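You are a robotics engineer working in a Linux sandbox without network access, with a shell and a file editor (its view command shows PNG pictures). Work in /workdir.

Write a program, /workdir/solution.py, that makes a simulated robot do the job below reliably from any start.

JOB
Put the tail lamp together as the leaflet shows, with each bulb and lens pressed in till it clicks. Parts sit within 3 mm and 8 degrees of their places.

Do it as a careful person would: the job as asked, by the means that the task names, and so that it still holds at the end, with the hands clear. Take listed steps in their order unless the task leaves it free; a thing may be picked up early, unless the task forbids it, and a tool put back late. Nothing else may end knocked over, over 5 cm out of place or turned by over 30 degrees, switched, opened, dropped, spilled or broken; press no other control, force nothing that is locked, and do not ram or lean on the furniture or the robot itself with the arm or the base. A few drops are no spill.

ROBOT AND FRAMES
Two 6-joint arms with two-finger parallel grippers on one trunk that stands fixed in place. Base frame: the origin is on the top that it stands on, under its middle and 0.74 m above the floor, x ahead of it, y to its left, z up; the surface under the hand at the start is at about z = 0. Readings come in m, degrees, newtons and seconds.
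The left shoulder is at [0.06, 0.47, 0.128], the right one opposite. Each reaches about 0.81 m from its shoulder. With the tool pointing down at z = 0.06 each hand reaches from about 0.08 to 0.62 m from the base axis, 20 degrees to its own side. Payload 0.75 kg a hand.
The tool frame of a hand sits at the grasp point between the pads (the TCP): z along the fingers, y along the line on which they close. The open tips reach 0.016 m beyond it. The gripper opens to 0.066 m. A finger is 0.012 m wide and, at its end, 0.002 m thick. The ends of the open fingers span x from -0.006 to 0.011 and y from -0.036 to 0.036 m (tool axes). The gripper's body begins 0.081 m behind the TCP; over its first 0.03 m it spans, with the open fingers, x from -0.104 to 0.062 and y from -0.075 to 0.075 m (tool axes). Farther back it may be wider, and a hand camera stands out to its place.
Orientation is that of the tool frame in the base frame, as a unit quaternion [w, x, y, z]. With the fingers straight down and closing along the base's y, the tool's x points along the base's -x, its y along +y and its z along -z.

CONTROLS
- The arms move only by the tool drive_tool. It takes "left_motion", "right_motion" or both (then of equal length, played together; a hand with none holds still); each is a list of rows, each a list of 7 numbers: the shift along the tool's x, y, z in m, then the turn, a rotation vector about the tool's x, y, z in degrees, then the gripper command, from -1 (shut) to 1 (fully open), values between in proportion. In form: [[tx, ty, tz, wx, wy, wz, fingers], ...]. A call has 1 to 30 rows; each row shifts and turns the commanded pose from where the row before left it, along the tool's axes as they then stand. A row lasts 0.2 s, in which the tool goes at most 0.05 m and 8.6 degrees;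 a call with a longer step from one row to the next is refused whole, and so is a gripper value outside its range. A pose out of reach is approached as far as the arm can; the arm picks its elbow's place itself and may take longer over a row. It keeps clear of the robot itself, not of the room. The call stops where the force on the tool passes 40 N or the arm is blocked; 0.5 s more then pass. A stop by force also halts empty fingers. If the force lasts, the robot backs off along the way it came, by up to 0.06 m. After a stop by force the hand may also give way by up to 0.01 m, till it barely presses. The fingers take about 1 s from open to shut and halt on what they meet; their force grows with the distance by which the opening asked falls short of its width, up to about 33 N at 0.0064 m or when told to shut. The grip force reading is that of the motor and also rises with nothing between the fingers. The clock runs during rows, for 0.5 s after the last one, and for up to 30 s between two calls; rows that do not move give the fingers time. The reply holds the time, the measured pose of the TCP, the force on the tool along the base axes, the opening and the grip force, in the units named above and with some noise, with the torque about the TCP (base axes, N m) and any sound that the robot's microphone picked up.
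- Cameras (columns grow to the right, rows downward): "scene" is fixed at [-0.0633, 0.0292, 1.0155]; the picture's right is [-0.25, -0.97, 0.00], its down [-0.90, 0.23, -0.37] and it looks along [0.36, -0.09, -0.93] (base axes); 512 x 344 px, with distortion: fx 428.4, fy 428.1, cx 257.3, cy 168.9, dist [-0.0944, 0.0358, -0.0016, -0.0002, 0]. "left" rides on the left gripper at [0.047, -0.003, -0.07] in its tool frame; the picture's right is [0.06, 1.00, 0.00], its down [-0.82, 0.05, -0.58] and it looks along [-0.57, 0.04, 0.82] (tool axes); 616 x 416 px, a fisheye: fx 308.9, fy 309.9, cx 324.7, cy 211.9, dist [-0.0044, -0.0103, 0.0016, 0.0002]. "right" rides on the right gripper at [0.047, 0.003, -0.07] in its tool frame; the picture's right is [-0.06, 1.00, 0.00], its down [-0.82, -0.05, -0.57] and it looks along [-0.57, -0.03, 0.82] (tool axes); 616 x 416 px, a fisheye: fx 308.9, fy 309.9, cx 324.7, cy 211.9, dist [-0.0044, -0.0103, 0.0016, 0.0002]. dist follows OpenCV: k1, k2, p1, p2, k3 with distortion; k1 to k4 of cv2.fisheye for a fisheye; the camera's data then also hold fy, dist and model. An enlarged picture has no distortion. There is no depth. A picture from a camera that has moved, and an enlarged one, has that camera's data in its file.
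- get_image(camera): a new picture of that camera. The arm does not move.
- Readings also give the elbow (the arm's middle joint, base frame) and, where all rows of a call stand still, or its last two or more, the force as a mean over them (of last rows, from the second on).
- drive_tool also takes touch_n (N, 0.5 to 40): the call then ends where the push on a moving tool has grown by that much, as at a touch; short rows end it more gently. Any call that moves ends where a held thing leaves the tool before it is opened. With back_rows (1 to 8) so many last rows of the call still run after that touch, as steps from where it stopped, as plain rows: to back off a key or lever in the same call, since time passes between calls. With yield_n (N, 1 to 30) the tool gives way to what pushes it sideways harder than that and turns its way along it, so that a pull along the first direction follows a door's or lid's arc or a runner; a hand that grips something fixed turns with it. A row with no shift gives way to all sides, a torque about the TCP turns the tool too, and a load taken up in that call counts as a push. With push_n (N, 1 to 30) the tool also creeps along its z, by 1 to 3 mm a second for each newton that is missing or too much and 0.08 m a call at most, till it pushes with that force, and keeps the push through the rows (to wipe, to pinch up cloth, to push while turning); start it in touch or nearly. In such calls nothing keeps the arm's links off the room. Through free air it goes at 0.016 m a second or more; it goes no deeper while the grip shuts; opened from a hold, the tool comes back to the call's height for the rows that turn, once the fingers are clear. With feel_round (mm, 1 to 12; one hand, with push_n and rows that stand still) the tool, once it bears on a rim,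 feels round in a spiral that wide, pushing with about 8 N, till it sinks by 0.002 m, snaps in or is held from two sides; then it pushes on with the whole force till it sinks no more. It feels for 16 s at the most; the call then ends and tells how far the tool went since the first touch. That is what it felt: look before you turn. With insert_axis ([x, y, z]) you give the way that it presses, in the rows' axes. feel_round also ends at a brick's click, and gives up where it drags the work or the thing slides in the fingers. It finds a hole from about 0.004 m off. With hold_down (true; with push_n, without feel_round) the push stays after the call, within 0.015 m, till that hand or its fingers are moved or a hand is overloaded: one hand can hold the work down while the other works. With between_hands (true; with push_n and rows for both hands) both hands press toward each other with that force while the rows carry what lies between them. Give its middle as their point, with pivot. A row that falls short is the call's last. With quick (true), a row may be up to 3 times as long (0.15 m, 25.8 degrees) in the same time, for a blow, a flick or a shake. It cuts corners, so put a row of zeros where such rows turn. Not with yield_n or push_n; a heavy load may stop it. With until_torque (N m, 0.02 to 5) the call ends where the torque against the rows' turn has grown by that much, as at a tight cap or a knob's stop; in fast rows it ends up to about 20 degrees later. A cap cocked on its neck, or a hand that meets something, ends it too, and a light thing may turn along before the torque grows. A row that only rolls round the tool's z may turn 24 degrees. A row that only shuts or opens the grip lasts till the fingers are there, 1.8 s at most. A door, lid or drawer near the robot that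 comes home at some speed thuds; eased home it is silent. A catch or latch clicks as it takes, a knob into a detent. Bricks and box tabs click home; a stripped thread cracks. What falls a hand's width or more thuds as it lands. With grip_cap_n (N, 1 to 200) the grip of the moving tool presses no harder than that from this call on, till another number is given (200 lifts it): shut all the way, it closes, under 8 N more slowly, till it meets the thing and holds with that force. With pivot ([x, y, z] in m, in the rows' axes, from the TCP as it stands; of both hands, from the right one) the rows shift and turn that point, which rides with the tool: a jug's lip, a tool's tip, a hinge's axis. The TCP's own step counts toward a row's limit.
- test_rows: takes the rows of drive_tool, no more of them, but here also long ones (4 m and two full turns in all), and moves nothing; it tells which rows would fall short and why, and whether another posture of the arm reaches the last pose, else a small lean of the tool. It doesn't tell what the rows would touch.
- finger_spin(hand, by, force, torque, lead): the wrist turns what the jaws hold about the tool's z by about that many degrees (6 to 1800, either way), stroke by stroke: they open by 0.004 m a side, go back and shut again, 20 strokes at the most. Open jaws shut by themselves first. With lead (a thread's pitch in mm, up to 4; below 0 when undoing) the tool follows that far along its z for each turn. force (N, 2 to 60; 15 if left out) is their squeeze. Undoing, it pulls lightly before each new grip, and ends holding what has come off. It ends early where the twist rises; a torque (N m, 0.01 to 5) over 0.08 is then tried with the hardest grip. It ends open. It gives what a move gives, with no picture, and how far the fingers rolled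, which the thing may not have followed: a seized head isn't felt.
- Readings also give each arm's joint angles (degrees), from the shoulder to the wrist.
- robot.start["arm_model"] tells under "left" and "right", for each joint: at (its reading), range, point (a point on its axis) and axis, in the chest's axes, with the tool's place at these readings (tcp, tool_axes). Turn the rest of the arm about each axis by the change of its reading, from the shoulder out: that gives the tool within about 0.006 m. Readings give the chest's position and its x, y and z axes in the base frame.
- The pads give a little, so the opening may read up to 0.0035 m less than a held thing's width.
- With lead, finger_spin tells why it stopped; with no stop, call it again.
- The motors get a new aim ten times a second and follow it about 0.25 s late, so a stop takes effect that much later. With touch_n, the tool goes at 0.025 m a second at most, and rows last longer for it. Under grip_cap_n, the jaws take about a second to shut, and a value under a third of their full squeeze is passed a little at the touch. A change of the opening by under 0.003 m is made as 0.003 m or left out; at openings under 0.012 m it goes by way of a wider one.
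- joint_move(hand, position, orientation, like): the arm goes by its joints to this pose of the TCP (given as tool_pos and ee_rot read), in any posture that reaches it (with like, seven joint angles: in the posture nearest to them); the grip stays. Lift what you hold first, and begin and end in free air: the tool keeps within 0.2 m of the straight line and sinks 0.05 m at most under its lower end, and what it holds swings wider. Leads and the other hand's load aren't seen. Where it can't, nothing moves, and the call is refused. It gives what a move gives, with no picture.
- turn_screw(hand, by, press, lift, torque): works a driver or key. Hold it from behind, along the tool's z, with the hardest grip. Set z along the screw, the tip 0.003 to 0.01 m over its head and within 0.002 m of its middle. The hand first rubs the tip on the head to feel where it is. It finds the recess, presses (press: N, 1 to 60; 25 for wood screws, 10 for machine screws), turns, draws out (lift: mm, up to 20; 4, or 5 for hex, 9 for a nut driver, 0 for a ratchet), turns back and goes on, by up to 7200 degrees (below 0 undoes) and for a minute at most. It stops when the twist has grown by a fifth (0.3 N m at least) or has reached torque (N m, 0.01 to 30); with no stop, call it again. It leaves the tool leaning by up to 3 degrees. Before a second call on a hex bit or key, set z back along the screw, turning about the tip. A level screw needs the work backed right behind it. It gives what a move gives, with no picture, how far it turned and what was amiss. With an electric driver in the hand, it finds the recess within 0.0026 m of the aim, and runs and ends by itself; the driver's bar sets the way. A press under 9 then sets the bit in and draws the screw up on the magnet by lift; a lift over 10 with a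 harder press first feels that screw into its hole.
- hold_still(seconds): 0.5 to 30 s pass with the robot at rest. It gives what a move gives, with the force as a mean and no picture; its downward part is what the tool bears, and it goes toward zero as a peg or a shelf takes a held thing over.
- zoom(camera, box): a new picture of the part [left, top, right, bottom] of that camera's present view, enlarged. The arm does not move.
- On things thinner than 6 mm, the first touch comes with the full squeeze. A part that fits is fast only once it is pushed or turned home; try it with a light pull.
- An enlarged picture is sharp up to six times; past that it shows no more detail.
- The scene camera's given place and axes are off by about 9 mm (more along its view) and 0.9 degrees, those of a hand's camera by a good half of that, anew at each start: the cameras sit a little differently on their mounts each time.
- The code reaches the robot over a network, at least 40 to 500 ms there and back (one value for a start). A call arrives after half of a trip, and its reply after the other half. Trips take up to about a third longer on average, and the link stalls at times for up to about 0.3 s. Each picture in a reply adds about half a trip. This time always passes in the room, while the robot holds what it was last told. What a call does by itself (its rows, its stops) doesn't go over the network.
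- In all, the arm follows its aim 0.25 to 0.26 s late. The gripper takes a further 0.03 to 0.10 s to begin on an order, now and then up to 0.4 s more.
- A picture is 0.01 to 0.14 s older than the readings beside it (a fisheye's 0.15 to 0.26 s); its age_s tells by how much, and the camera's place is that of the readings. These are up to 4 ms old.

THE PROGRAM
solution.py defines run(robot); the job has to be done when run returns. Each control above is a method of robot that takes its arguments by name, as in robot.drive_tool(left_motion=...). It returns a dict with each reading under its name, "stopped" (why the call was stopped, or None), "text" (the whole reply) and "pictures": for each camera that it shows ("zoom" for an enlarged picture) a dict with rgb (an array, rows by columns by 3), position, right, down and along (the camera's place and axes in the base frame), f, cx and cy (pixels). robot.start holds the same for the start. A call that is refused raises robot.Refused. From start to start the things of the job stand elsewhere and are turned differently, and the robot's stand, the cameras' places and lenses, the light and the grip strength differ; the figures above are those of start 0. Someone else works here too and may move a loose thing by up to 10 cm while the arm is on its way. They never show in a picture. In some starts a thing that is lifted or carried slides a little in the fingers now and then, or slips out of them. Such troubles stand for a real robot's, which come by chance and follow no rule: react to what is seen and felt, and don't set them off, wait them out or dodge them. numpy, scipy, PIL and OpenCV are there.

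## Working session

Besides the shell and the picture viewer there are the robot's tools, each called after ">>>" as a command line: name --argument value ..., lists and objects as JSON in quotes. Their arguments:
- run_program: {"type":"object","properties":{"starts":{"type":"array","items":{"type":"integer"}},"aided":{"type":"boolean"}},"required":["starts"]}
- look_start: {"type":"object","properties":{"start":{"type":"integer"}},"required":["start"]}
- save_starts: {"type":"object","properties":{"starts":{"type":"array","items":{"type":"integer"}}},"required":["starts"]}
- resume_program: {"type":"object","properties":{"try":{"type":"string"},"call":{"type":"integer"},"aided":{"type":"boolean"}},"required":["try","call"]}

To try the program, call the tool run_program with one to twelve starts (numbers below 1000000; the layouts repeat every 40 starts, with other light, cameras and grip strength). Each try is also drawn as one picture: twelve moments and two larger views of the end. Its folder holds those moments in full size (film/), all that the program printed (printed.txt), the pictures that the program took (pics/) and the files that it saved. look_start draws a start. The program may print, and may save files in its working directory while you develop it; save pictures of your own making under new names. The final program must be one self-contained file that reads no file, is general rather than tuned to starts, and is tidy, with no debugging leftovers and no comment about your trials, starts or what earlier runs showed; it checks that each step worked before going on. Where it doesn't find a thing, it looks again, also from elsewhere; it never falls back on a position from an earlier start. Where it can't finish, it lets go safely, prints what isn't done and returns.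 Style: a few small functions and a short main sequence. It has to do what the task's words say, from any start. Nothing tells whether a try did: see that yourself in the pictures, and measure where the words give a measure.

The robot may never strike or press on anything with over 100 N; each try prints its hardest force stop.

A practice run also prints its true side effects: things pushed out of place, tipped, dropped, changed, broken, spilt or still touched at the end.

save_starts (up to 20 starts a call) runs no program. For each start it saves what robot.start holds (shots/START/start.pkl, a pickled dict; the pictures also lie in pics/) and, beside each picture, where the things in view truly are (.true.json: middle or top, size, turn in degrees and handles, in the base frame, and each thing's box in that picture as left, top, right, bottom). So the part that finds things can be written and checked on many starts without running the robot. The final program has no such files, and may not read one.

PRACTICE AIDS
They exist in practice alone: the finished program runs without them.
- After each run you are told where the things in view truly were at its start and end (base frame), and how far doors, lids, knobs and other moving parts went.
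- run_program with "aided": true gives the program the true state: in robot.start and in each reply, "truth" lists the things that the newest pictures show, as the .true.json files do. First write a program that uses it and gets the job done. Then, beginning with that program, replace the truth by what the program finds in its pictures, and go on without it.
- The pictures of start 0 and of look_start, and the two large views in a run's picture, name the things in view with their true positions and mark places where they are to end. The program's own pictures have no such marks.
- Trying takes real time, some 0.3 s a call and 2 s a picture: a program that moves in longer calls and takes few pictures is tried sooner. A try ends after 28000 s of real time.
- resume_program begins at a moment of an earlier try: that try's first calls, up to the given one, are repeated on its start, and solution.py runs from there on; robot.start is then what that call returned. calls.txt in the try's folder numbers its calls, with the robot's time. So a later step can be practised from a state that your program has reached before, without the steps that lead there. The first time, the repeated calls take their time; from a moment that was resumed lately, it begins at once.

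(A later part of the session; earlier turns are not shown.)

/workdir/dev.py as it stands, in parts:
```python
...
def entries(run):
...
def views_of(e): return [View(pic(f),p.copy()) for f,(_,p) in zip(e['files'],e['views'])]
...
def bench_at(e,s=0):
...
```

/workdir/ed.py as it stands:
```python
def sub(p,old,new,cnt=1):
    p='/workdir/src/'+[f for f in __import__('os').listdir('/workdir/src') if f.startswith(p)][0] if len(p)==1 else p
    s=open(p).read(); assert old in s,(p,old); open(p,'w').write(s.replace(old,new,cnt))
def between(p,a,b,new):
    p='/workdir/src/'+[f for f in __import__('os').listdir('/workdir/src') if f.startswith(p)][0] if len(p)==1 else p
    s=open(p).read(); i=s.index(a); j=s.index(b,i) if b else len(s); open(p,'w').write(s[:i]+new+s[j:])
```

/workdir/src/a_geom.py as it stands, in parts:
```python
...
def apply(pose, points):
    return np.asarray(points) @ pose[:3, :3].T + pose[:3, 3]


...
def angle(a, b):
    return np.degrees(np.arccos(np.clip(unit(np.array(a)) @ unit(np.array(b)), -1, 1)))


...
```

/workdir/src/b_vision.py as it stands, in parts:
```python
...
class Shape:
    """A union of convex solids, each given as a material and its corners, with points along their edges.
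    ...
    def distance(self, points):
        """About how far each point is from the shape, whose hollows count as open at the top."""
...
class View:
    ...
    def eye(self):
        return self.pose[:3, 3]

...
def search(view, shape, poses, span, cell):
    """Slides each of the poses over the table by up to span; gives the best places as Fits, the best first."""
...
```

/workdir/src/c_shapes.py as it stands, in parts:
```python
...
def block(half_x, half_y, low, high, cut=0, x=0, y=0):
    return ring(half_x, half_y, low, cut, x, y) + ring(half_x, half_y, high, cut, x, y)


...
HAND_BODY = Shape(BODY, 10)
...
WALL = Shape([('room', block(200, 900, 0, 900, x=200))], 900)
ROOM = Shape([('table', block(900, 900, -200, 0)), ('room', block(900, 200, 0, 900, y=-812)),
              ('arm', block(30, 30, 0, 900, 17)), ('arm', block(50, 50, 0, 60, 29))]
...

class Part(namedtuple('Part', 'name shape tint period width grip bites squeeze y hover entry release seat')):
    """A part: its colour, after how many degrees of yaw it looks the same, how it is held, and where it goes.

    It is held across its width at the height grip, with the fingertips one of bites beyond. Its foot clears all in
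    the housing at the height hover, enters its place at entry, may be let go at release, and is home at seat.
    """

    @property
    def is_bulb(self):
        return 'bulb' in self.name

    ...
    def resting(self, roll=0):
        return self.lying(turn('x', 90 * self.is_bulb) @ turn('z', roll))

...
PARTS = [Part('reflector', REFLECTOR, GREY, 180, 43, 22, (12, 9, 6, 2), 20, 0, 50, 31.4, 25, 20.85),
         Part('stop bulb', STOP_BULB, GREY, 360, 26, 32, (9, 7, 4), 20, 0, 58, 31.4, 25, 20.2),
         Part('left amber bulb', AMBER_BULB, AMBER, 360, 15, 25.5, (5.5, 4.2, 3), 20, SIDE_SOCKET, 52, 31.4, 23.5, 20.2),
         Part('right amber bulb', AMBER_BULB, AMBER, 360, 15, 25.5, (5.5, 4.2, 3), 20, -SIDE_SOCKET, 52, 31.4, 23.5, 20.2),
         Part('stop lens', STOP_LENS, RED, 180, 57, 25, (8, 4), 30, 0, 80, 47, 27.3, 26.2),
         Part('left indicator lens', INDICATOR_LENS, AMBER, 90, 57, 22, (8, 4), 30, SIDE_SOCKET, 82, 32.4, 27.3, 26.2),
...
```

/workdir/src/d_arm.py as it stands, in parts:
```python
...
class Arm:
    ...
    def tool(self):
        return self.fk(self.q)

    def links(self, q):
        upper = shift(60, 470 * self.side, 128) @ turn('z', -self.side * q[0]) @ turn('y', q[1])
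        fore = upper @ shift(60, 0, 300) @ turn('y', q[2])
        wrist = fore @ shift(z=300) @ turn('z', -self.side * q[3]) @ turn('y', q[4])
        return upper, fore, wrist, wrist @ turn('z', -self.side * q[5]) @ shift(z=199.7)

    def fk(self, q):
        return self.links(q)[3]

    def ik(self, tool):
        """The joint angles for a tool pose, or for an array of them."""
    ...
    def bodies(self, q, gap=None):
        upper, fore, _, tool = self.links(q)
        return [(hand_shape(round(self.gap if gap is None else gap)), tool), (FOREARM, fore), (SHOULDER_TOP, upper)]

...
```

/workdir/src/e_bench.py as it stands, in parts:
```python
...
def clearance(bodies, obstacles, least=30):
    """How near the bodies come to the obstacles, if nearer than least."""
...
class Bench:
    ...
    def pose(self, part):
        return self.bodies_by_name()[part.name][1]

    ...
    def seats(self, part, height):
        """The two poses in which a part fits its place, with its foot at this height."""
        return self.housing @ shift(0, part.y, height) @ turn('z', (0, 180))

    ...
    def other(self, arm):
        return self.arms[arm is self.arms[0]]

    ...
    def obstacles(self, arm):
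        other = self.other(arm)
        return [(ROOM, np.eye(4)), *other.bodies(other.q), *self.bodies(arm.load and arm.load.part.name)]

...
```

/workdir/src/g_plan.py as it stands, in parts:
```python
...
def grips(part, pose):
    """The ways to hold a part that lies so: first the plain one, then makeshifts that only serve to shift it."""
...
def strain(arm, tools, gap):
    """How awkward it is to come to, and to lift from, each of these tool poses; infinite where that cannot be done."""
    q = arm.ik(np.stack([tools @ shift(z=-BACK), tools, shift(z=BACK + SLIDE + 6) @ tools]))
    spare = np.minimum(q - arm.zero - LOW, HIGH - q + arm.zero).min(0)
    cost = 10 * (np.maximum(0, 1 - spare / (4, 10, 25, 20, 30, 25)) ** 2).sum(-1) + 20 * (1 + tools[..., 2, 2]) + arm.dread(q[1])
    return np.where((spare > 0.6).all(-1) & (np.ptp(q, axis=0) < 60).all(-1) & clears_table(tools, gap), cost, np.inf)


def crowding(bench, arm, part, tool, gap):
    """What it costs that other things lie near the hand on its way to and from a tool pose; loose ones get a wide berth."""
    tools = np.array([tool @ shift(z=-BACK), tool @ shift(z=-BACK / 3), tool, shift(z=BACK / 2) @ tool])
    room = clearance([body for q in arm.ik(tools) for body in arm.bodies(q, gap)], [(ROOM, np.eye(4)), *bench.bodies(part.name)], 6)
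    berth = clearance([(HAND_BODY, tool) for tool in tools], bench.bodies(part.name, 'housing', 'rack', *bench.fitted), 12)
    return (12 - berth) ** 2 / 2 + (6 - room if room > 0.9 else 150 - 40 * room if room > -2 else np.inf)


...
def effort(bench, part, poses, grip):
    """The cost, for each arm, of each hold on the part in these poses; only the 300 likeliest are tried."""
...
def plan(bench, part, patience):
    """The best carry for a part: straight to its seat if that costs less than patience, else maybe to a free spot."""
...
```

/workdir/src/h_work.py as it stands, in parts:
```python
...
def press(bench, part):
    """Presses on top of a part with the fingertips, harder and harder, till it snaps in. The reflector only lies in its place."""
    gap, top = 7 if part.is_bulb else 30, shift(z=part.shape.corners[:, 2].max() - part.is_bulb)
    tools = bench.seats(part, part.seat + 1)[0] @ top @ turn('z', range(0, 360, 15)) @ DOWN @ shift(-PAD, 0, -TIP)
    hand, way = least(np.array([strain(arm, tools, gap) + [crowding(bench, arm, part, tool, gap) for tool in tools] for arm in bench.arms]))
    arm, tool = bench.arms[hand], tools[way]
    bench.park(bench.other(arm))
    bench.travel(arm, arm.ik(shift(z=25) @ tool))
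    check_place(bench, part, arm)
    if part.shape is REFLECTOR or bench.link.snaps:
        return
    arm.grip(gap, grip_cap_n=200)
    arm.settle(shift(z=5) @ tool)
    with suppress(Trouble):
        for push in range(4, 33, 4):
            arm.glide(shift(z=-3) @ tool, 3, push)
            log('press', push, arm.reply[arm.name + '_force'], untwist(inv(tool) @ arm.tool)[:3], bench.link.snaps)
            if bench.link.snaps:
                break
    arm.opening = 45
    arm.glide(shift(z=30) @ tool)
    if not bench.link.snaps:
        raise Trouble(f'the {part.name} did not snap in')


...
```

```bash
cd /workdir && cat rp.py | head -60; cat replay.py | head -60; cat t73.py; cat mlib.py | head -50; cat lw.sh; ls
```

```text
# print replay outliers: python3 rp.py name [lat] [yaw] [tilt]
import pickle,sys,numpy as np
np.set_printoptions(precision=1,suppress=True,linewidth=200)
lat,yaw,tilt=[float(x) for x in sys.argv[2:5]] or (1.8,4,3)
for ep in pickle.load(open(f'/tmp/replay_{sys.argv[1]}.pkl','rb')):
    for m in ep:
        if m['new'] is not None and (abs(m['new'][4])>tilt or abs(m['new'][3])>yaw or np.hypot(*m['new'][:2])>lat): print(m['run'][2:].replace('_start',':'),m['call'],m['part'][:12],m['low'],'new',m['new'],*[tuple(round(float(y),2) for y in x[1:3]) if x[0]=='knocked' else round(float(x[1]),2) for x in m['logs'] if x[0] in('knocked','trued')])
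# python3 replay.py name 'run-glob' part-substring  -> replays measure() on recorded insertions
from mlib import *
from multiprocessing import Pool
def episodes(run):
    L=entries(run); ep=None; T=[]
    for e in L:
        t=e['tag'][0]
        if t=='plan': plan=e
        if t=='gripped': ep=dict(run=run,grip=e,plan=plan,ms=[],low=0); yield ep
        if t=='trued': T.append(e)
        if t=='lowered': ep['low']+=1
        if t=='measured':
            e['part']=[p for p in PARTS if p.name==e['tag'][1]][0]; e['low']=ep['low']; ep['ms'].append(e)
def setup(ep):
    b=bench_at(ep['grip'],3); arm=b.arms[ep['plan']['tag'][2]=='right']; part=ep['ms'][0]['part']
    x=[e for e in entries(ep['run']) if e['tag'][0]=='calibrated'][-1]['tag'][1]
    for a,own in zip(b.arms,x[:24].reshape(2,12)): a.usual_zero=own[:6]
    pose=inv(arm.tool)@ep['grip']['things'][part.name]
    src=Carry(0,arm,inv(pose),Grip(None,None,part.width,part.width+12),None,True)
    arm.load=Load(part,pose,src) if len(Load._fields)==3 else Load(part,pose,src,pose)
    for a in b.arms: a.zero=a.usual_zero
    return b,arm,part
def prepare(b,arm,e):
    for a,(q,gap),z in zip(b.arms,e['arms'],e['zeros']): a.read=q-z; a.gap=gap
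    lookers=[arm,b.other(arm)][:len(e['files'])]
    def look(a,point,radius):
        v=View(pic(e['files'][lookers.index(a)]),a.tool@a.mount,b.screens(a)); v.key=e['files'][lookers.index(a)][14:].replace('/','_'); seen.append(v); return v
    seen=[]; b.look=look
    return lookers,seen
_true_up=NS['true_up']
def cached_true_up(b,arm,view):
    f=f"/tmp/tu/{view.key}.pkl"
    if os.path.exists(f):
        ok,arm.zero,q=pickle.load(open(f,'rb')); view.pose,view.arms=arm.tool@arm.mount,b.screens(arm); NS['log']('trued',q); return ok
    L=[]; old=NS['log']; NS['log']=lambda *a,**k:(L.append(a),old(*a,**k)); ok=_true_up(b,arm,view); NS['log']=old
    pickle.dump((ok,arm.zero,L[-1][1]),open(f,'wb')); return ok
NS['true_up']=cached_true_up; os.makedirs('/tmp/tu',exist_ok=True)
def replay(ep):
    if isinstance(ep,int): ep=eps[ep]
    b,arm,part=setup(ep); out=[]; logs=[]; exec(os.environ.get('PATCH',''),NS)
    NS['log']=lambda *a,**k:logs.append(a)
    for e in ep['ms'][:int(os.environ.get('N',9))]:
        lookers,seen=prepare(b,arm,e); logs.clear(); t=time.time()
        blind=error(e,b.pose(part))
        try: pose=measure(b,arm,lookers)
        except Trouble: pose=b.pose(part)
        out.append(dict(run=ep['run'],call=int(e['line'].split()[0]),part=part.name,low=e['low'],old=error(e,e['pose']),new=error(e,pose),blind=blind,logs=[tuple(x) for x in logs],pose=pose,time=time.time()-t,views=[v.pose for v in seen]))
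    return out
def report(R):
    R=[m for ep in R for m in ep if m['old'] is not None and m['new'] is not None]
    for name in ('reflector','stop bulb','amber bulb','stop lens','indicator'):
        for low in (0,1):
            M=[m for m in R if name in m['part'] and (m['low']>0)==low]
            for k in ('old','new') if M else ():
                x=abs(np.array([m[k] for m in M])); f=lambda v:' '.join('%4.1f'%p for p in np.percentile(v,(50,90,100)))
                print(f"{name:10} low{low} {k} n{len(M):3} lat {f(norm(x[:,:2],axis=1))} | z {f(x[:,2])} | yaw {f(x[:,3])} | tilt {f(x[:,4])}", '| t %.1f'%np.mean([m['time'] for m in M]) if k=='new' else '')
if __name__=='__main__':
    eps=[ep for g in sys.argv[2].split(',') for run in sorted(glob.glob('runs/'+g)) for ep in list(episodes(run[5:])) if ep['ms'] and any(s in ep['ms'][0]['tag'][1] for s in sys.argv[3].split(','))]
    if os.environ.get("ONLY"): eps=[ep for ep in eps if any(ep["run"].endswith(x) for x in os.environ["ONLY"].split(","))]
    with Pool(2) as p: R=p.map(replay,range(len(eps)),1)
from mlib import *
from multiprocessing import Pool
# replay plans: python3 t73.py '034_*' [filter]
E=[]
for g in sys.argv[1].split(','):
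  for run in sorted(glob.glob('runs/'+g)):
    prev=None
    for e in entries(run[5:]):
        if e['tag'][0]=='plan':
            if e['tag'][1]!=prev or os.environ.get('ALL'):
                if len(sys.argv)<3 or sys.argv[2] in e['tag'][1]: e['run']=run[5:]; E.append(e)
            prev=e['tag'][1]
def lateral(b,part,tool,gap):
    P=Shape(fingers(gap),2).points; P=apply(tool,P[(P[:,2]>-10)&(P[:,2]<TIP-2.5)])
    return min(s.distance(apply(inv(T),P)).min() for s,T in b.bodies(part.name))
def one(n):
    e=E[n]; b=bench_at(e,3); part=[p for p in PARTS if p.name==e['tag'][1]][0]; t=time.time()
    try: c=plan(b,part,30)
    except Trouble as x: return e['run'],str(x)
    t=time.time()-t; tool=b.pose(part)@c.hold; lean=lambda T:round(angle(T[:3,2],(0,0,-1)))
    room=clearance(c.arm.bodies(c.arm.ik(tool),c.grip.gap),b.bodies(part.name))
    return f"{e['run'][2:].replace('_start',':')} {e['line'].split()[0]} {part.name[:12]:12} was {e['tag'][2][0]}{'rS'[int(e['tag'][3])]}{e['tag'][4]:.0f} now {c.arm.name[0]}{'rS'[int(c.is_seat)]}{c.cost:.0f} gap {c.grip.gap} lean {lean(tool)}>{lean(c.goal@c.hold)} at {apply(c.hold,(PAD,0,TIP)).round(0)} room {room:.1f} lat {lateral(b,part,tool,c.grip.gap):.1f} {t:.0f}s"
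with Pool(2) as p:
    for r in p.imap(one,range(len(E))): print(r,flush=True)
import os; os.environ['PARTS']='a b c d e f g h'; os.environ['OMP_NUM_THREADS']=os.environ['OPENBLAS_NUM_THREADS']='1'
from dev import *
cv2.setNumThreads(1)
NS['log']=lambda *a,**k:None
def cases(run):
    L=entries('/workdir/runs/'+run); T={e['views'][0][0]:e for e in L if e['tag'][0]=='trued'}; plan=None
    for e in L:
        if e['tag'][0]=='plan': plan=e
        if e['tag'][0]=='measured':
            e['raw']=[T[c] for c,_ in e['views']]; e['plan']=plan; e['run']=run; e['part']=[p for p in PARTS if p.name==e['tag'][1]][0]; yield e
def error(e,pose):
    part=e['part']; H=e['things']['housing']; c=apply(inv(H)@pose,part.shape.middle)
    th=np.r_[np.round((H[:2,3]-(15,30))/50)*50+(15,30),0]
    T=[t for t in e['true'] if part.name.replace('left ','').replace('right ','') in t['name']]
    if not T: return None
    t=min(T,key=lambda t:norm(np.array(t['centre'])*1000-th-c))
    if norm(np.array(t['centre'])*1000-th-c)>15: return None
    yaw=(heading((inv(H)@pose)[:,1])-t['yaw']+90)%180-90
    return np.r_[c-(np.array(t['centre'])*1000-th),yaw,angle(pose[:3,2],(0,0,1))-t['tilt']]
def raw_views(e):
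    b=bench_at(e,3); h=b.arms[e['plan']['tag'][2]=='right']; V=[]
    for r,a in zip(e['raw'],(h,b.other(h))):
        S=pickle.load(open(f"runs/{e['run']}/start.pkl",'rb')) if os.path.exists(f"runs/{e['run']}/start.pkl") else b.link.start
        M=inv(frame(Rotation.from_quat([*np.roll(S[a.name+'_ee_rot'],-1)]).as_matrix(),np.array(S[a.name+'_tool_pos'])*1000))@given_pose(S['pictures'][a.name])
        a.read=a.ik(given_pose(pic(r['files'][0]))@inv(M))
    for r,a in zip(e['raw'],(h,b.other(h))):
        v=views_of(r)[0]; v.pose=a.tool@a.mount; o=b.other(a); v.arms=[(Shape(fingers(a.gap),99),a.tool),*o.bodies(o.q)]; V.append(v)
    return b,V
# usage: lw.sh run from to
awk -v a=$2 -v b=$3 '$1>=a && $1<=b' runs/$1/log.txt | grep -v " calibrated \|s housing \| mount \|head pan\|stops so far${4:+\|$4}" | sed 's/^\([0-9]*\) [0-9]*s/\1/; s/left \|right //; s/ *\[ */[/g; s/ *\]/]/g' | tr -s ' ' | cut -c1-${W:-190}
a.txt
b.txt
ba.py
build.sh
cal2.pkl
dev.py
devlib.py
ed.py
exp.py
exp2.py
exp3.py
exp4.py
exp_land.py
exp_reach.py
fix.pkl
hmodel.py
land.pkl
layouts.py
lg.sh
lw.sh
mkres.py
mlib.py
moves.pkl
old
parts.pkl
pics
replay.py
rp.py
runs
sheet.py
shots
sm.py
solution.py
src
start0
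t10.py
t11.py
t12.py
t13.py
t14.py
t15.py
t16.py
t17.py
t18.py
t19.py
t20.py
t21.py
t22.py
t23.py
t24.py
t25.py
t26.py
t27.py
t28.py
t29.py
t30.py
t31.py
t32.py
t33.py
t34.py
t35.py
t36.py
t37.py
t38.py
t39.py
t40.py
t41.py
t42.py
t43.py
t44.py
t45.py
t46.py
t47.py
t48.py
t49.py
t50.py
t51.py
t52.py
t53.py
t54.py
t55.py
t56.py
t57.py
t58.py
t59.py
t60.py
t61.py
t62.py
t63.py
t64.py
t65.py
t66.py
t67.py
t68.py
t69.py
t70.py
t71.py
t72.py
t73.py
t74.py
t75.py
t76.py
t77.py
t78.py
t79.py
t8.py
t80.py
t81.py
t82.py
t83.py
t84.py
t85.py
t86.py
t87.py
t88.py
t89.py
t9.py
tr.pkl
v
vis.py
x_resume.py
```

```bash
cd /workdir && W=190 sh lw.sh 036_start29 325 352; echo; W=190 sh lw.sh 037_start1036 275 300
```

```text
330 trued 0.95[0.1 -0.5 0.5 0.1 -0.2 -0.1]
330 trued 0.85[0.4 1.1 -0.4 0.2 -0.3 0.2]
330 knocked 0.87 0.88
330 measured amber bulb 0.87[-0.1 -0.1 0.6 0. 0. 0.][0.6 -89.1 73.3 -0.5 -0.2 0.3] TRUE[266. -109. 92.] 89.0 0[0.073, 0.111]
334 trued 0.93[-0.7 -0.5 0.3 -0.1 0.1 0.]
334 trued 0.87[0.1 -0.4 0. -0. 0.1 -0.1]
334 knocked 0.85 0.88
334 measured amber bulb 0.85[-0. -0.2 -0.1 0. 0. 1.5][0.8 -87.4 52.6 -0. -0.2 1.5] TRUE[264. -108. 72.] 89.0 1[0.053, 0.091]
338 trued 0.9[0.6 0.3 -0.5 -0. -0. 0.]
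338 trued 0.88[-0.1 -0.3 -0. -0. 0.1 -0.]
338 knocked 0.84 0.85
338 measured amber bulb 0.84[-0.1 -0. 0.1 0. 0. -1.5][-0.2 -88.5 36.4 -0.1 0. -1.2] TRUE[265. -108. 54.] 88.0 1[0.035, 0.073]
339 lowered[-1.8, 3.1, 0.7][-0.1 0.1 -1.7]
341 trued 0[-0. 0. 0. 0. 0. 0.]
341 trued 0.86[-0.1 -0.1 0.1 -0. 0.1 -0.]
341 knocked 0.46 0.47
341 measured amber bulb 0.46[0.2 0.3 -0.1 0. 0. 0.][0.1 -87.7 21.7 0. -0.5 -0.3] TRUE[265. -108. 40.] 89.0 0[0.021, 0.059]
341 TROUBLE amber bulb could not see how the right amber bulb sits in the hand

280 trued 0.91[0.2 -0.2 0.2 0. 0. 0.]
280 trued 0.93[0. -0.1 -0.1 -0.1 -0. -0.]
280 knocked 0.83 0.89
280 measured amber bulb 0.83[-0. -0.4 -0.1 -0. -0. -0.][1.7 -87.2 33.7 0.6 0.2 -179.8] TRUE[317. -57. 52.] 89.0 1[0.033, 0.071]
286 trued 0.96[-0.5 0.1 -0.1 0.1 -0. 0.]
286 trued 0.92[-0.4 0.4 0.1 0. 0.1 0.]
286 knocked 0.84 0.89
286 measured amber bulb 0.84[0. 0.1 0.3 -0. -0. -0.][-0.1 -88.9 37.8 0. 0.5 179.8] TRUE[315. -59. 56.] 88.0 1[0.037, 0.075]
287 lowered[-1.6, 1.5, -1.3][-0. 0.5 0.8]
289 trued 0[0. 0. 0. 0. 0. -0.]
289 trued 0.92[0.3 -0. 0.1 0.1 0. -0.1]
289 knocked 0.47 0.47
289 measured amber bulb 0.47[0.1 0.3 0.2 0. 0. 0.][-0.2 -87.9 24.5 -1.3 -0.2 179.3] TRUE[315. -58. 43.] 88.0 1[0.024, 0.062]
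289 TROUBLE amber bulb could not see how the right amber bulb sits in the hand
```

```bash
cd /workdir && cat t68.py; python3 t68.py 036_start29:341:measured 037_start1036:289:measured
```

```text
from mlib import *
# close-ups of entries: run:call:tag ...
ims=[]
for a in sys.argv[1:]:
    run,call,tag=a.split(':')
    for e in entries(run):
        if e['line'].split()[0]==call and e['tag'][0].startswith(tag):
            part=[p for p in PARTS if p.name==e['tag'][1]][0]
            for v in views_of(e): ims.append(closeup(v,part.shape,e['pose'],450,int(os.environ.get('M',20)))); cv2.putText(ims[-1],a[9:],(5,20),0,.6,(255,255,255),2)
while len(ims)%4: ims.append(0*ims[0])
cv2.imwrite('v/a.png',np.vstack([np.hstack(ims[i:i+4]) for i in range(0,len(ims),4)]))
```

View /workdir/v/a.png

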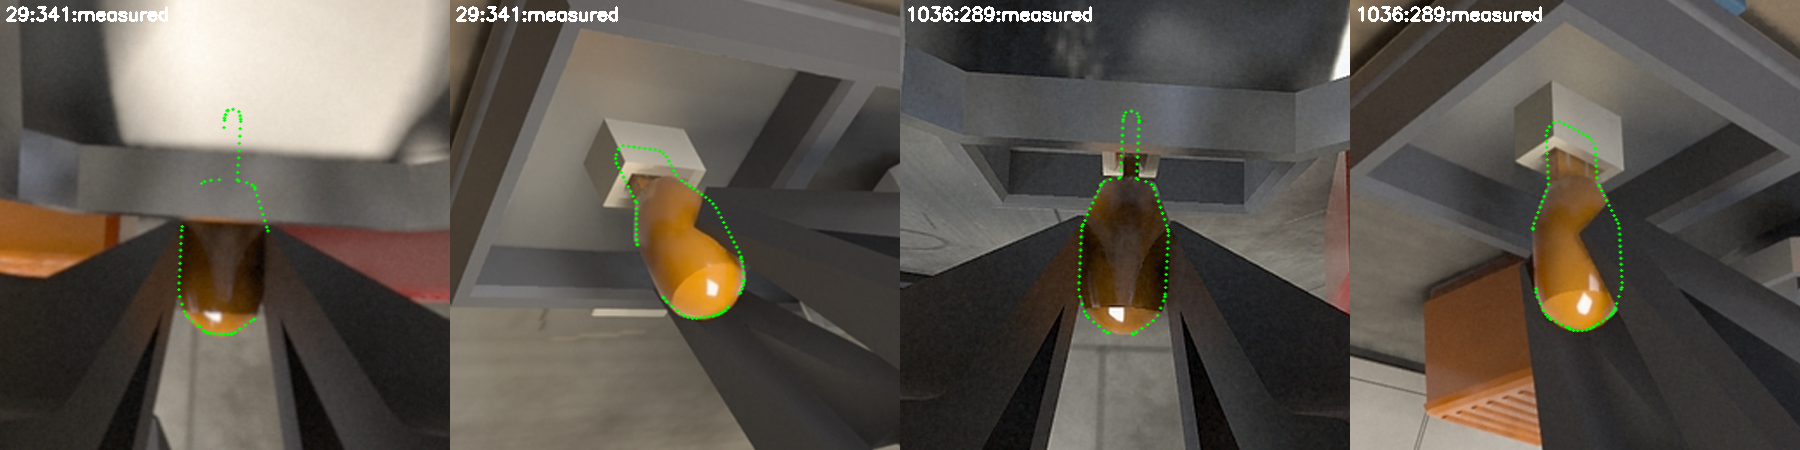

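```bash
cd /workdir && cat > t90.py <<'E'
from mlib import *
for run,call in (('036_start29','341'),('037_start1036','289')):
    for e in entries(run):
        if e['line'].split()[0]==call and e['tag'][0]=='measured':
            H=e['things']['housing']; V=views_of(e); b=bench_at(e,3)
            print([apply(inv(H),v.eye).round(1) for v in V], V[0].pose[:3,2].round(2))
            for a in b.arms:
                print(a.name,(inv(H)@a.tool)[:3,3].round(), a.tool[:3,2].round(2), 'eye in tool',apply(inv(a.tool),V[0].eye).round())
                for n,(s,p) in zip(('hand','fore','sh'),a.bodies(a.q)): print('  ',n,s.distance(apply(inv(p),V[0].eye[None])).round(1))
            for n,(s,p) in b.things.items(): print(n,s.distance(apply(inv(p),V[0].eye[None])).round(1),end=' ')
            print()
E
python3 t90.py
```

```text
[array([-2.7,  3.5, 55. ]), array([ -99.6, -188.2,  149.6])] [ 0.02 -1.   -0.01]
left [ -0. -77.  56.] [-0.01 -0.82 -0.58] eye in tool [ 48.  -3. -65.]
   hand [11.6]
   fore [125.8]
   sh [402.5]
right [ -39. -139.  114.] [ 0.29  0.5  -0.82] eye in tool [-45.  78. 130.]
   hand [114.]
   fore [336.4]
   sh [447.7]
housing [23.6] leaflet [182.7] wall [363.] rack [161.4] stop lens [181.2] reflector [16.8] left indicator lens [217.] right indicator lens [284.] stop bulb [-7.6] left amber bulb [77.3] right amber bulb [84.1] 
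[array([-1.6,  0.6, 66. ]), array([-114.6, -199.4,  128.6])] [ 0.04 -0.99 -0.09]
left [ -0. -81.  58.] [ 0.01 -0.76 -0.65] eye in tool [ 47.   0. -67.]
   hand [10.1]
   fore [119.]
   sh [390.8]
right [ -62. -144.  108.] [ 0.45  0.46 -0.76] eye in tool [-84.  58. 125.]
   hand [113.4]
   fore [335.]
   sh [464.7]
housing [33.6] leaflet [178.8] wall [353.] rack [165.3] stop lens [131.7] reflector [19.2] left indicator lens [70.1] right indicator lens [144.] stop bulb [0.] left amber bulb [80.3] right amber bulb [81.1] 
```

```bash
cd /workdir && cat t89.py; grep -l "meet the robot" runs/03[4-7]_*/log.txt | while read f; do echo $f; grep "meet the robot" $f | cut -c1-260; done
```

```text
from mlib import *
BODY=Shape([('arm',c) for c in (block(46, 79, -115, -77, x=8), block(39, 30, -139, -84, x=-69), block(22, 24, -115, -80, x=46), block(39, 39, -225, -111))],10)
out=[]
for run in sorted(glob.glob('runs/03[4-7]*')):
    for e in entries(run[5:]):
        if e['tag'][0]=='plan': plan=e
        if e['tag'][0] in('gripped','lowered'):
            b=bench_at(e,3); a=b.arms[plan['tag'][2]=='right']; T=a.tool
            B=[(BODY,T),(BODY,T@shift(z=-25)),(BODY,T@shift(z=-50)),(BODY,shift(z=25)@T)]
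            r,n=min((clearance(B,[body],30),n) for n,body in b.things.items() if n!=plan['tag'][1])
            out.append((r,n,run[5:],e['line'].split()[0],e['tag'][0],plan['tag'][1],apply(T,BODY.corners)[:,2].min()))
print(len(out),[sum(o[0]<x for o in out) for x in (3,6,9,12,15)],'table',[sum(o[-1]<x for o in out) for x in (3,6,9,12,15)])
for o in sorted(out)[:30]: print(round(o[0],1),*o[1:-1],round(o[-1]))
runs/036_start29/log.txt
157 414s told drive_tool ["left hand out of reach, approached as far as the arm can: row 4 (row 4: the arm would meet the robot's body; short by 0.004 m and 0.0 degrees)"]
runs/037_start1031/log.txt
224 602s told drive_tool ["left hand out of reach, approached as far as the arm can: row 13 (row 13: the arm would meet the robot's body; short by 0.002 m and 8.0 degrees)"]
236 634s told drive_tool ["left hand out of reach, approached as far as the arm can: row 4 (row 4: the arm would meet the robot's body; short by 0.006 m and 0.0 degrees)"]
250 661s told drive_tool ["left hand out of reach, approached as far as the arm can: row 4 (row 4: the arm would meet the robot's body; short by 0.006 m and 0.0 degrees)"]
```

```bash
cd /workdir && (time python3 t73.py '037_*' > /tmp/plan_before.txt) 2>&1 | grep real; cut -c1-130 /tmp/plan_before.txt | awk '{ if ($0 ~ /now .r/ || $0 ~ /was .r/) print }'
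```

```text
real	1m22.409s
7:1022 251 right amber  was lr35 now lr37 gap 27 lean 0>20 at [ 0. -3. 26.] room 24.2 lat 22.3 4s
7:1022 354 stop lens    was rr26 now rr26 gap 66 lean 45>45 at [ -0. -33.  19.] room 18.5 lat 80.2 3s
7:1023 146 stop bulb    was lr33 now lr38 gap 38 lean 7>13 at [-2.  3. 32.] room 1.6 lat 4.5 7s
7:1023 224 left amber b was lr34 now lr34 gap 27 lean 15>15 at [ 0. -5. 27.] room 22.8 lat 26.6 2s
7:1023 293 right amber  was rS22 now rr30 gap 27 lean 10>10 at [ 1. -4. 25.] room 12.5 lat 11.2 2s
7:1024 225 right amber  was lr28 now lr30 gap 27 lean 0>0 at [ 0.  5. 26.] room 30.0 lat 41.6 3s
7:1024 394 right indica was rr13 now rr13 gap 66 lean 26>26 at [-1.  3. 15.] room 30.0 lat 166.4 3s
7:1025 148 stop bulb    was lr24 now lr24 gap 38 lean 0>0 at [-0. -9. 32.] room 18.8 lat 18.8 6s
7:1025 334 stop lens    was rr20 now rr20 gap 66 lean 16>16 at [-2.  1. 17.] room 30.0 lat 96.2 2s
7:1028 231 right amber  was lr36 now lr37 gap 27 lean 0>20 at [-0. -3. 26.] room 22.5 lat 33.5 3s
7:1030 123 stop bulb    was lr43 now lr43 gap 56 lean 25>5 at [ 3. -6. 23.] room 23.6 lat 60.9 7s
7:1030 215 left amber b was lS23 now lr33 gap 27 lean 15>15 at [-0. -3. 25.] room 11.2 lat 21.3 2s
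7:1030 261 right amber  was rr31 now rr41 gap 27 lean 10>22 at [ 0. -3. 25.] room 15.2 lat 32.6 3s
7:1030 430 stop lens    was rr340 now rr343 gap 66 lean 30>60 at [ 7.  4. 23.] room 13.4 lat 65.7 2s
7:1031 143 stop bulb    was lr25 now lr25 gap 38 lean 0>0 at [-0.  7. 32.] room 12.5 lat 29.2 5s
7:1031 223 left amber b was lr48 now lr48 gap 48 lean 20>3 at [ 2.  5. 19.] room 30.0 lat 46.6 4s
7:1031 335 right amber  was lr31 now lr32 gap 27 lean 1>0 at [-0. -4. 26.] room 10.7 lat 22.5 2s
7:1031 566 left indicat was rS25 now rr16 gap 66 lean 44>45 at [ 0.  6. 16.] room 28.8 lat 121.8 2s
7:1032 124 stop bulb    was lr40 now lr40 gap 56 lean 20>20 at [ 2. -7. 23.] room 17.5 lat 17.8 7s
7:1033 119 stop bulb    was lr24 now lr24 gap 38 lean 0>0 at [-0. -7. 32.] room 30.0 lat 39.7 6s
7:1033 241 right amber  was lr42 now lr52 gap 48 lean 5>35 at [-5.  1. 19.] room 5.6 lat 5.8 4s
7:1033 423 right indica was rr5 now rr5 gap 66 lean 15>15 at [ 2.  0. 14.] room 30.0 lat 125.2 3s
7:1036 180 left amber b was lr30 now lr30 gap 27 lean 5>5 at [ 0.  5. 26.] room 16.4 lat 16.4 3s
7:1036 251 right amber  was lS21 now lr31 gap 27 lean 5>5 at [-0.  5. 25.] room 30.0 lat 46.7 3s
7:1037 176 left amber b was lr31 now lr31 gap 27 lean 5>5 at [-0. -5. 26.] room 22.7 lat 20.9 3s
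7:1037 252 right amber  was rS25 now lr31 gap 27 lean 5>5 at [-1.  5. 25.] room 18.7 lat 16.5 3s
7:1039 142 stop bulb    was lr26 now lr26 gap 38 lean 1>0 at [-0. -7. 32.] room 18.8 lat 35.9 6s
7:1039 226 left amber b was lr43 now lr43 gap 48 lean 20>0 at [-2. -5. 19.] room 23.9 lat 28.2 4s
7:1039 305 right amber  was lr28 now lr28 gap 27 lean 1>0 at [-1. -5. 26.] room 2.4 lat 5.0 4s
7:1039 432 left indicat was rr12 now rr12 gap 66 lean 30>30 at [-4.  0. 15.] room 21.9 lat 137.8 3s
```

```bash
cd /workdir && cp -r src old/src_039 && python3 - <<'E'
from ed import *
sub('c',"block(22, 24, -115, -80, x=46), block(39, 39, -225, -111))]","block(22, 24, -115, -80, x=46), block(6, 8, -82, -64, x=47), block(39, 39, -225, -111))]")
E
(time python3 t73.py '037_*' > /tmp/plan_after.txt) 2>&1 | grep real; python3 - <<'E'
a=open('/tmp/plan_before.txt').read().split('\n'); b=open('/tmp/plan_after.txt').read().split('\n')
for x,y in zip(a,b):
    if x.rsplit(' ',1)[0]!=y.rsplit(' ',1)[0]: print(x[:125]); print(' '*27+y[27:125])
E
W=170 sh lw.sh 037_start1031 218 275
```

```text
real	1m29.408s
7:1023 293 right amber  was rS22 now rr30 gap 27 lean 10>10 at [ 1. -4. 25.] room 12.5 lat 11.2 2s
                            rS22 now rr30 gap 27 lean 10>10 at [ 1. -4. 25.] room 11.8 lat 8.6 2s
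7:1032 250 right amber  was lS23 now lS36 gap 27 lean 40>50 at [-0. -2. 24.] room 3.5 lat 31.2 2s
                            lS23 now lr44 gap 27 lean 12>16 at [-1. -4. 25.] room 26.6 lat 35.0 3s
7:1037 252 right amber  was rS25 now lr31 gap 27 lean 5>5 at [-1.  5. 25.] room 18.7 lat 16.5 3s
                            rS25 now lr37 gap 27 lean 0>20 at [-1.  3. 26.] room 19.8 lat 18.9 4s
220 spot amber bulb 1[(0.93, 3)]
223 examined amber bulb 0.95 0[48.3 302. 9.3][0. -1. 0.] TRUE[41. 305. 8.] 89.0 90[0.0, 0.015]
223 plan amber bulb left False 47.75 38 20 3[198.7 130.6 10.]
224 told drive_tool["hand out of reach, approached as far as the arm can: row 13 (row 13: the arm would meet the robot's body; short by 0.002 m and 8.0 degrees)"]
224 TROUBLE amber bulb a pose was out of reach
228 spot amber bulb 1[(0.94, 2), (0.31, 128)]
231 examined amber bulb 0.95 0[48.4 302. 9.5][-0. 1. 0.] TRUE[41. 305. 8.] 89.0 90[0.0, 0.015]
231 plan amber bulb left False 50.37 38 20 3[316.1 51.6 10.]
234 pregrasp amber bulb 0.97 0.94[-0.1 0.1 -0.1 0.2 -0.2 0.2]
236 told drive_tool["hand out of reach, approached as far as the arm can: row 4 (row 4: the arm would meet the robot's body; short by 0.006 m and 0.0 degrees)"]
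236 TROUBLE amber bulb a pose was out of reach
241 spot amber bulb 1[(0.94, 2), (0.31, 129)]
244 examined amber bulb 0.95 0[48.4 301.9 9.2][-0. 1. 0.] TRUE[41. 305. 8.] 89.0 90[0.0, 0.015]
244 plan amber bulb left False 68.92 38 40 20[246.1 121.6 10.]
247 pregrasp amber bulb 0.95 0.91[0.3 -0.1 -0.9 0.1 -0.1 -0.1]
250 told drive_tool["hand out of reach, approached as far as the arm can: row 4 (row 4: the arm would meet the robot's body; short by 0.006 m and 0.0 degrees)"]
250 TROUBLE amber bulb a pose was out of reach
255 spot amber bulb 1[(0.94, 2), (0.33, 129)]
258 examined amber bulb 0.95 0[47.9 302.1 9.5][-0. 1. 0.] TRUE[41. 305. 8.] 89.0 90[0.0, 0.015]
258 plan amber bulb left False 85.5 15 27 15[292.7 157.2 10.]
261 pregrasp amber bulb 0.97 0.92[0.3 -0.2 0.5 0. 0. -0.]
267 gripped amber bulb 14.1 17.1[-0.3 -0.4 -0.1 -0.1 -0.2 0.]
```

```bash
cd /workdir && cat > t91.py <<'E'
from mlib import *
SH=Shape([('arm', corners) for y in (-470, 470) for corners in (block(106, 106, 0, 25, 62, 60, y), block(90, 90, 0, 175, 53, 60, y))], 900)
UP=Shape([('arm',block(40,50,0,300))],30)
def rooms(a,T,gap):
    q=a.ik(T); B=a.bodies(q,gap); P=np.vstack([apply(B[0][1],B[0][0].points)]); d=SH.distance(P); k=d.argmin()
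    return f"hand-shoulder {d.min():.1f} at {B[0][0].points[k].round()} / {(P[k]-(60,470*a.side,0)).round()} r {np.hypot(*(P[k]-(60,470*a.side,0))[:2]):.0f} upper {clearance(B[:1],[(UP,a.links(q)[0])],60):.0f} q {q.round()}",d.min()
for run in sorted(glob.glob('runs/03[4-7]*')):
    for e in entries(run[5:]):
        if e['tag'][0]=='plan': plan=e
        if e['tag'][0]=='gripped' or e['tag'][0]=='told' and 'meet the robot' in e['line']:
            b=bench_at(e,3); a=b.arms[plan['tag'][2]=='right']; a.read=e['arms'][plan['tag'][2]=='right'][0]-a.zero
            s,d=rooms(a,a.fk(a.read),round(e['arms'][plan['tag'][2]=='right'][1]))
            if d<25 or e['tag'][0]=='told': print(run[7:].replace('_start',':'),e['line'].split()[0],e['tag'][0],s)
E
python3 t91.py
```

```text
4:14 451 gripped hand-shoulder 21.3 at [ 54. -79. -82.] / [106.  51. 119.] r 118 upper 60 q [ 49. -13. 147.   3.  55.  22.]
4:36 191 gripped hand-shoulder 22.9 at [ 68. -10. -80.] / [113. -45. 103.] r 121 upper 60 q [ 25. -13. 149.  -2.  48.  -9.]
4:37 203 gripped hand-shoulder 8.1 at [ 54.  79. -82.] / [ 78. -60. 106.] r 99 upper 45 q [ 56. -15. 150.   2.  48.  34.]
4:38 175 gripped hand-shoulder 11.4 at [ -38.   79. -110.] / [  37. -101.  103.] r 108 upper 53 q [ 71. -11. 152.  36.  49.  57.]
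4:39 201 gripped hand-shoulder 9.4 at [-38.  79. -82.] / [ -5. -99. 123.] r 100 upper 42 q [ 70. -12. 149.  14.  56. 117.]
5:0 231 gripped hand-shoulder 7.1 at [  68.   19. -115.] / [ 97. -40. 133.] r 105 upper 53 q [ 29. -19. 154.   8.  45.  -7.]
5:3 369 gripped hand-shoulder 5.0 at [ 54.  79. -82.] / [ 95. -22. 118.] r 98 upper 55 q [  6.   1. 145.  25.  67.  23.]
5:3 637 gripped hand-shoulder 16.5 at [ 54.  74. -77.] / [ 45. 105. 113.] r 115 upper 59 q [ 46. -13. 148.  -6.  56. -16.]
5:35 297 gripped hand-shoulder 14.5 at [  68.  -10. -115.] / [  35. -104.  144.] r 110 upper 56 q [ 75. -19. 152.   0.  48. -14.]
5:38 174 gripped hand-shoulder 11.8 at [ -38.   79. -110.] / [  39. -102.  102.] r 109 upper 53 q [ 71. -10. 152.  37.  50.  56.]
5:4 469 gripped hand-shoulder 13.4 at [ 54. -79. -82.] / [ 58.  88. 121.] r 105 upper 60 q [ 56. -12. 146.  11.  54.  39.]
5:5 129 gripped hand-shoulder 10.4 at [ 68. -24. -84.] / [ 86. -56. 114.] r 103 upper 47 q [ 37. -15. 151.  -4.  52. -18.]
6:15 205 gripped hand-shoulder 8.2 at [-38. -79. -82.] / [ 68. -71. 114.] r 98 upper 51 q [  43.  -11.  148.   -6.   54. -102.]
6:15 577 gripped hand-shoulder 22.6 at [ 68.  19. -80.] / [ 76.  83. 116.] r 112 upper 60 q [ 41. -15. 149.  -1.  54.  -5.]
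6:17 423 gripped hand-shoulder 18.4 at [ 54. -54. -77.] / [ 50. 103. 114.] r 115 upper 55 q [ 72. -14. 148.   6.  55.  22.]
6:18 426 gripped hand-shoulder 25.0 at [  18.   79. -115.] / [112.  50. 121.] r 123 upper 60 q [  22.   -9.  149.   37.   55. -131.]
6:29 157 told hand-shoulder 19.6 at [ 11. -31.  -6.] / [  34. -126.   45.] r 130 upper 60 q [  48.   10.  138.   27.   85. -159.]
6:29 173 gripped hand-shoulder 1.9 at [-33. -79. -77.] / [ 31. -92. 124.] r 97 upper 44 q [  62.    3.  145.   24.   74. -144.]
6:29 554 gripped hand-shoulder 17.5 at [ 54.  74. -77.] / [ 29. 108. 116.] r 111 upper 59 q [ 67.  -8. 144. -13.  60. -21.]
6:7 216 gripped hand-shoulder 22.1 at [ 68.  19. -80.] / [110. -48. 110.] r 120 upper 60 q [ 28. -10. 147.   2.  54.   3.]
6:7 504 gripped hand-shoulder 4.1 at [ 54.  79. -82.] / [ 94. -10. 114.] r 95 upper 42 q [ 12. -17. 150.  -4.  49. -67.]
6:8 124 gripped hand-shoulder 24.9 at [ 68. -24. -84.] / [115. -16. 118.] r 116 upper 60 q [  9. -16. 149.  -4.  51. -13.]
7:1023 232 gripped hand-shoulder 4.1 at [ 54.  74. -77.] / [ 63. -69. 105.] r 94 upper 40 q [ 67. -12. 150.   7.  55.  21.]
7:1030 130 gripped hand-shoulder 18.4 at [ 54.  79. -82.] / [  16. -108.  114.] r 110 upper 60 q [ 72.  -4. 144.  22.  58.  31.]
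7:1031 224 told hand-shoulder 16.1 at [ 49.  79. -77.] / [ 77. -73. 145.] r 106 upper 60 q [ 40.   1. 140.  28.  84.  16.]
7:1031 236 told hand-shoulder -9.9 at [ 54.  79. -82.] / [ -3. -80. 148.] r 80 upper 29 q [ 68. -18. 149.  18.  63.  47.]
7:1031 250 told hand-shoulder -2.0 at [ 54.  79. -82.] / [ 43. -81. 140.] r 92 upper 41 q [ 51.  -3. 145.  28.  73.  24.]
7:1036 188 gripped hand-shoulder 20.9 at [ 68. -10. -80.] / [111. -44. 103.] r 119 upper 60 q [ 25. -14. 150.  -2.  48.  -9.]
7:1037 184 gripped hand-shoulder 9.0 at [ 54.  79. -82.] / [ 80. -60. 106.] r 100 upper 46 q [ 55. -15. 150.   2.  48.  33.]
7:1039 233 gripped hand-shoulder 3.8 at [ 54.  74. -77.] / [ 45. -87. 110.] r 98 upper 52 q [ 66.  -7. 147.  16.  60.  22.]
```

```bash
cd /workdir && python3 - <<'E'
from ed import *
between('c',"ROOM = Shape(","\n\nclass Part",'''TRUNK = Shape([('arm', block(30, 30, 0, 900, 17)), ('arm', block(50, 50, 0, 60, 29))]
              + [('arm', corners) for y in (-470, 470) for corners in (block(106, 106, 0, 25, 62, 60, y), block(90, 90, 0, 175, 53, 60, y))], 900)
ROOM = [(TRUNK, np.eye(4)), (Shape([('table', block(900, 900, -200, 0)), ('room', block(900, 200, 0, 900, y=-812))], 900), np.eye(4))]
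''')
sub('e',"return [(ROOM, np.eye(4)), *other.bodies(other.q)","return [*ROOM, *other.bodies(other.q)")
sub('g','''    """What it costs that other things lie near the hand on its way to and from a tool pose; loose ones get a wide berth."""
''','''    """What it costs that other things lie near the hand on its way to and from a tool pose; loose ones get a wide berth.

    The robot itself keeps the hand off its trunk, and it goes by the read angles.
    """
''')
sub('g','''    room = clearance([body for q in arm.ik(tools) for body in arm.bodies(q, gap)], [(ROOM, np.eye(4)), *bench.bodies(part.name)], 6)
''','''    postures = arm.ik(tools)
    room = clearance([body for q in postures for body in arm.bodies(q, gap)], [*ROOM, *bench.bodies(part.name)], 6)
    room = clearance([(HAND_BODY, arm.fk(q - arm.zero)) for q in postures], ROOM[:1], room)
''')
sub('h',"range(4, 33, 4)","range(4, 37, 4)")
E
grep -n "ROOM" src/*.py | cut -c1-150; sed -n '/^WALL/,/^class Part/p' src/c_shapes.py | cut -c1-160; grep -n "def bench_at" -A16 dev.py
```

```text
src/c_shapes.py:77:ROOM = [(TRUNK, np.eye(4)), (Shape([('table', block(900, 900, -200, 0)), ('room', block(900, 200, 0, 900, y=-812))], 900), np.eye(4
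src/e_bench.py:71:        return [*ROOM, *other.bodies(other.q), *self.bodies(arm.load and arm.load.part.name)]
src/g_plan.py:62:    room = clearance([body for q in postures for body in arm.bodies(q, gap)], [*ROOM, *bench.bodies(part.name)], 6)
src/g_plan.py:63:    room = clearance([(HAND_BODY, arm.fk(q - arm.zero)) for q in postures], ROOM[:1], room)
WALL = Shape([('room', block(200, 900, 0, 900, x=200))], 900)
TRUNK = Shape([('arm', block(30, 30, 0, 900, 17)), ('arm', block(50, 50, 0, 60, 29))]
              + [('arm', corners) for y in (-470, 470) for corners in (block(106, 106, 0, 25, 62, 60, y), block(90, 90, 0, 175, 53, 60, y))], 900)
ROOM = [(TRUNK, np.eye(4)), (Shape([('table', block(900, 900, -200, 0)), ('room', block(900, 200, 0, 900, y=-812))], 900), np.eye(4))]


class Part(namedtuple('Part', 'name shape tint period width grip bites squeeze y hover entry release seat')):
82:def bench_at(e,s=0):
83-    class R: pass
84-    r=R(); r.start=pickle.load(open(f'/workdir/shots/{s}/start.pkl','rb')); b=Bench(r); NS['log']=lambda *a,**k:None
85-    SH={'wall':WALL,'housing':HOUSING,'rack':RACK,'leaflet':LEAFLET,**{p.name:p.shape for p in PARTS}}
86-    b.things={n:(SH[n],T) for n,T in e['things'].items()}
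87-    for k,(a,(q,gap)) in enumerate(zip(b.arms,e['arms'])):
88-        if 'zeros' in e: a.zero=e['zeros'][k]; a.mount=e['mounts'][k]
89-        a.read=q-a.zero; a.gap=gap; a.adrift=False
90-    return b
```

```bash
cd /workdir && (time python3 t73.py '037_*' > /tmp/plan_after2.txt) 2>&1 | grep real; python3 - <<'E'
a=open('/tmp/plan_after.txt').read().split('\n'); b=open('/tmp/plan_after2.txt').read().split('\n')
for x,y in zip(a,b):
    if x.rsplit(' ',1)[0]!=y.rsplit(' ',1)[0]: print(x[:125]); print(' '*27+y[27:125])
E
python3 t73.py '036_*,035_*' bulb > /tmp/plan_36.txt; python3 - <<'E'
import re
for l in open('/tmp/plan_36.txt'):
    m=re.search(r'was ..(\d+) now ..(\d+)',l)
    if not m or int(m[2])>int(m[1])+9 or int(m[2])>55: print(l[:125].rstrip())
E
```

```text
real	1m53.600s
7:1031 223 left amber b was lr48 now lr48 gap 48 lean 20>3 at [ 2.  5. 19.] room 30.0 lat 46.6 4s
                            lr48 now lr48 gap 27 lean 21>1 at [ 1.  3. 26.] room 23.5 lat 29.4 5s
7:1039 226 left amber b was lr43 now lr43 gap 48 lean 20>0 at [-2. -5. 19.] room 23.9 lat 28.2 5s
                            lr43 now lr42 gap 48 lean 20>0 at [-2. -5. 19.] room 23.9 lat 28.2 6s
6:15 125 stop bulb    was rr53 now rr69 gap 32 lean 35>35 at [-1.  6. 27.] room 6.9 lat 21.3 9s
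6:16 234 right amber  was lr31 now lr43 gap 27 lean 0>20 at [ 0. -3. 26.] room 30.0 lat 45.9 3s
6:29 314 right amber  was lS28 now rr189 gap 27 lean 7>33 at [-0. -3. 26.] room 25.8 lat 36.8 4s
5:26 295 right amber  was rr30 now lr52 gap 27 lean 5>21 at [-0. -3. 26.] room 12.2 lat 27.9 4s
5:3 408 right amber  was lr28 now lr38 gap 27 lean 0>20 at [-0. -3. 26.] room 14.0 lat 40.8 4s
5:34 384 right amber  was lr360 now lr362 gap 27 lean 2>22 at [-3.  0. 25.] room 4.9 lat 4.1 3s
```

```bash
cd /workdir && cat > t92.py <<'E'
from mlib import *
run,call=sys.argv[1:3]
e=[e for e in entries(run) if e['tag'][0]=='plan' and e['line'].split()[0]==call][0]
b=bench_at(e,3); part=[p for p in PARTS if p.name==e['tag'][1]][0]
print({n:apply(T,s.middle).round() for n,(s,T) in b.things.items()})
pose=b.pose(part); seats=b.seats(part,part.release)
lie=part.resting()
g=next(grips(part,lie)); c=g.costs+effort(b,part,seats,g).min(1)
for k,a in enumerate(b.arms):
    for h in np.argsort(c[k])[:6]:
        w=effort(b,part,seats,g._replace(holds=g.holds[h:h+1],costs=g.costs[h:h+1]))[k,:,0]; T=seats[w.argmin()]@g.holds[h]
        print(a.name,round(c[k,h]),'own',round(g.costs[h]),'strain',strain(a,T,g.gap).round(),'crowd',round(crowding(b,a,part,T,g.gap)),T[:3,2].round(2),T[:3,0].round(2),'pick lean',round(angle((lie@g.holds[h])[:3,2],(0,0,-1))))
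c=plan(b,part,30); print(c.cost,c.arm.name,c.goal[:3,3])
E
python3 t92.py 036_start29 314
```

```text
{'housing': array([268., -22.,  17.]), 'leaflet': array([538., -32., 132.]), 'wall': array([828.,   0., 450.]), 'rack': array([181., 224.,  10.]), 'stop lens': array([ 318., -237.,   22.]), 'reflector': array([268., -22.,  34.]), 'left indicator lens': array([ 195., -261.,   19.]), 'right indicator lens': array([ 160., -340.,   19.]), 'stop bulb': array([268., -22.,  43.]), 'left amber bulb': array([269.,  67.,  39.]), 'right amber bulb': array([389., -71.,   8.])}
left 7 own 4 strain 4.0 crowd 0 [-0.01 -0.57 -0.82] [-0.01 -0.82  0.57] pick lean 55
left 10 own 4 strain 5.0 crowd 1 [-0.01 -0.64 -0.77] [-0.01 -0.77  0.64] pick lean 50
left 62 own 4 strain 7.0 crowd 51 [-0.01 -0.71 -0.71] [-0.01 -0.71  0.71] pick lean 45Traceback (most recent call last):
  File "/workdir/t92.py", line 12, in <module>
    print(a.name,round(c[k,h]),'own',round(g.costs[h]),'strain',strain(a,T,g.gap).round(),'crowd',round(crowding(b,a,part,T,g.gap)),T[:3,2].round(2),T[:3,0].round(2),'pick lean',round(angle((lie@g.holds[h])[:3,2],(0,0,-1))))
                 ~~~~~^^^^^^^^
OverflowError: cannot convert float infinity to integer
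```

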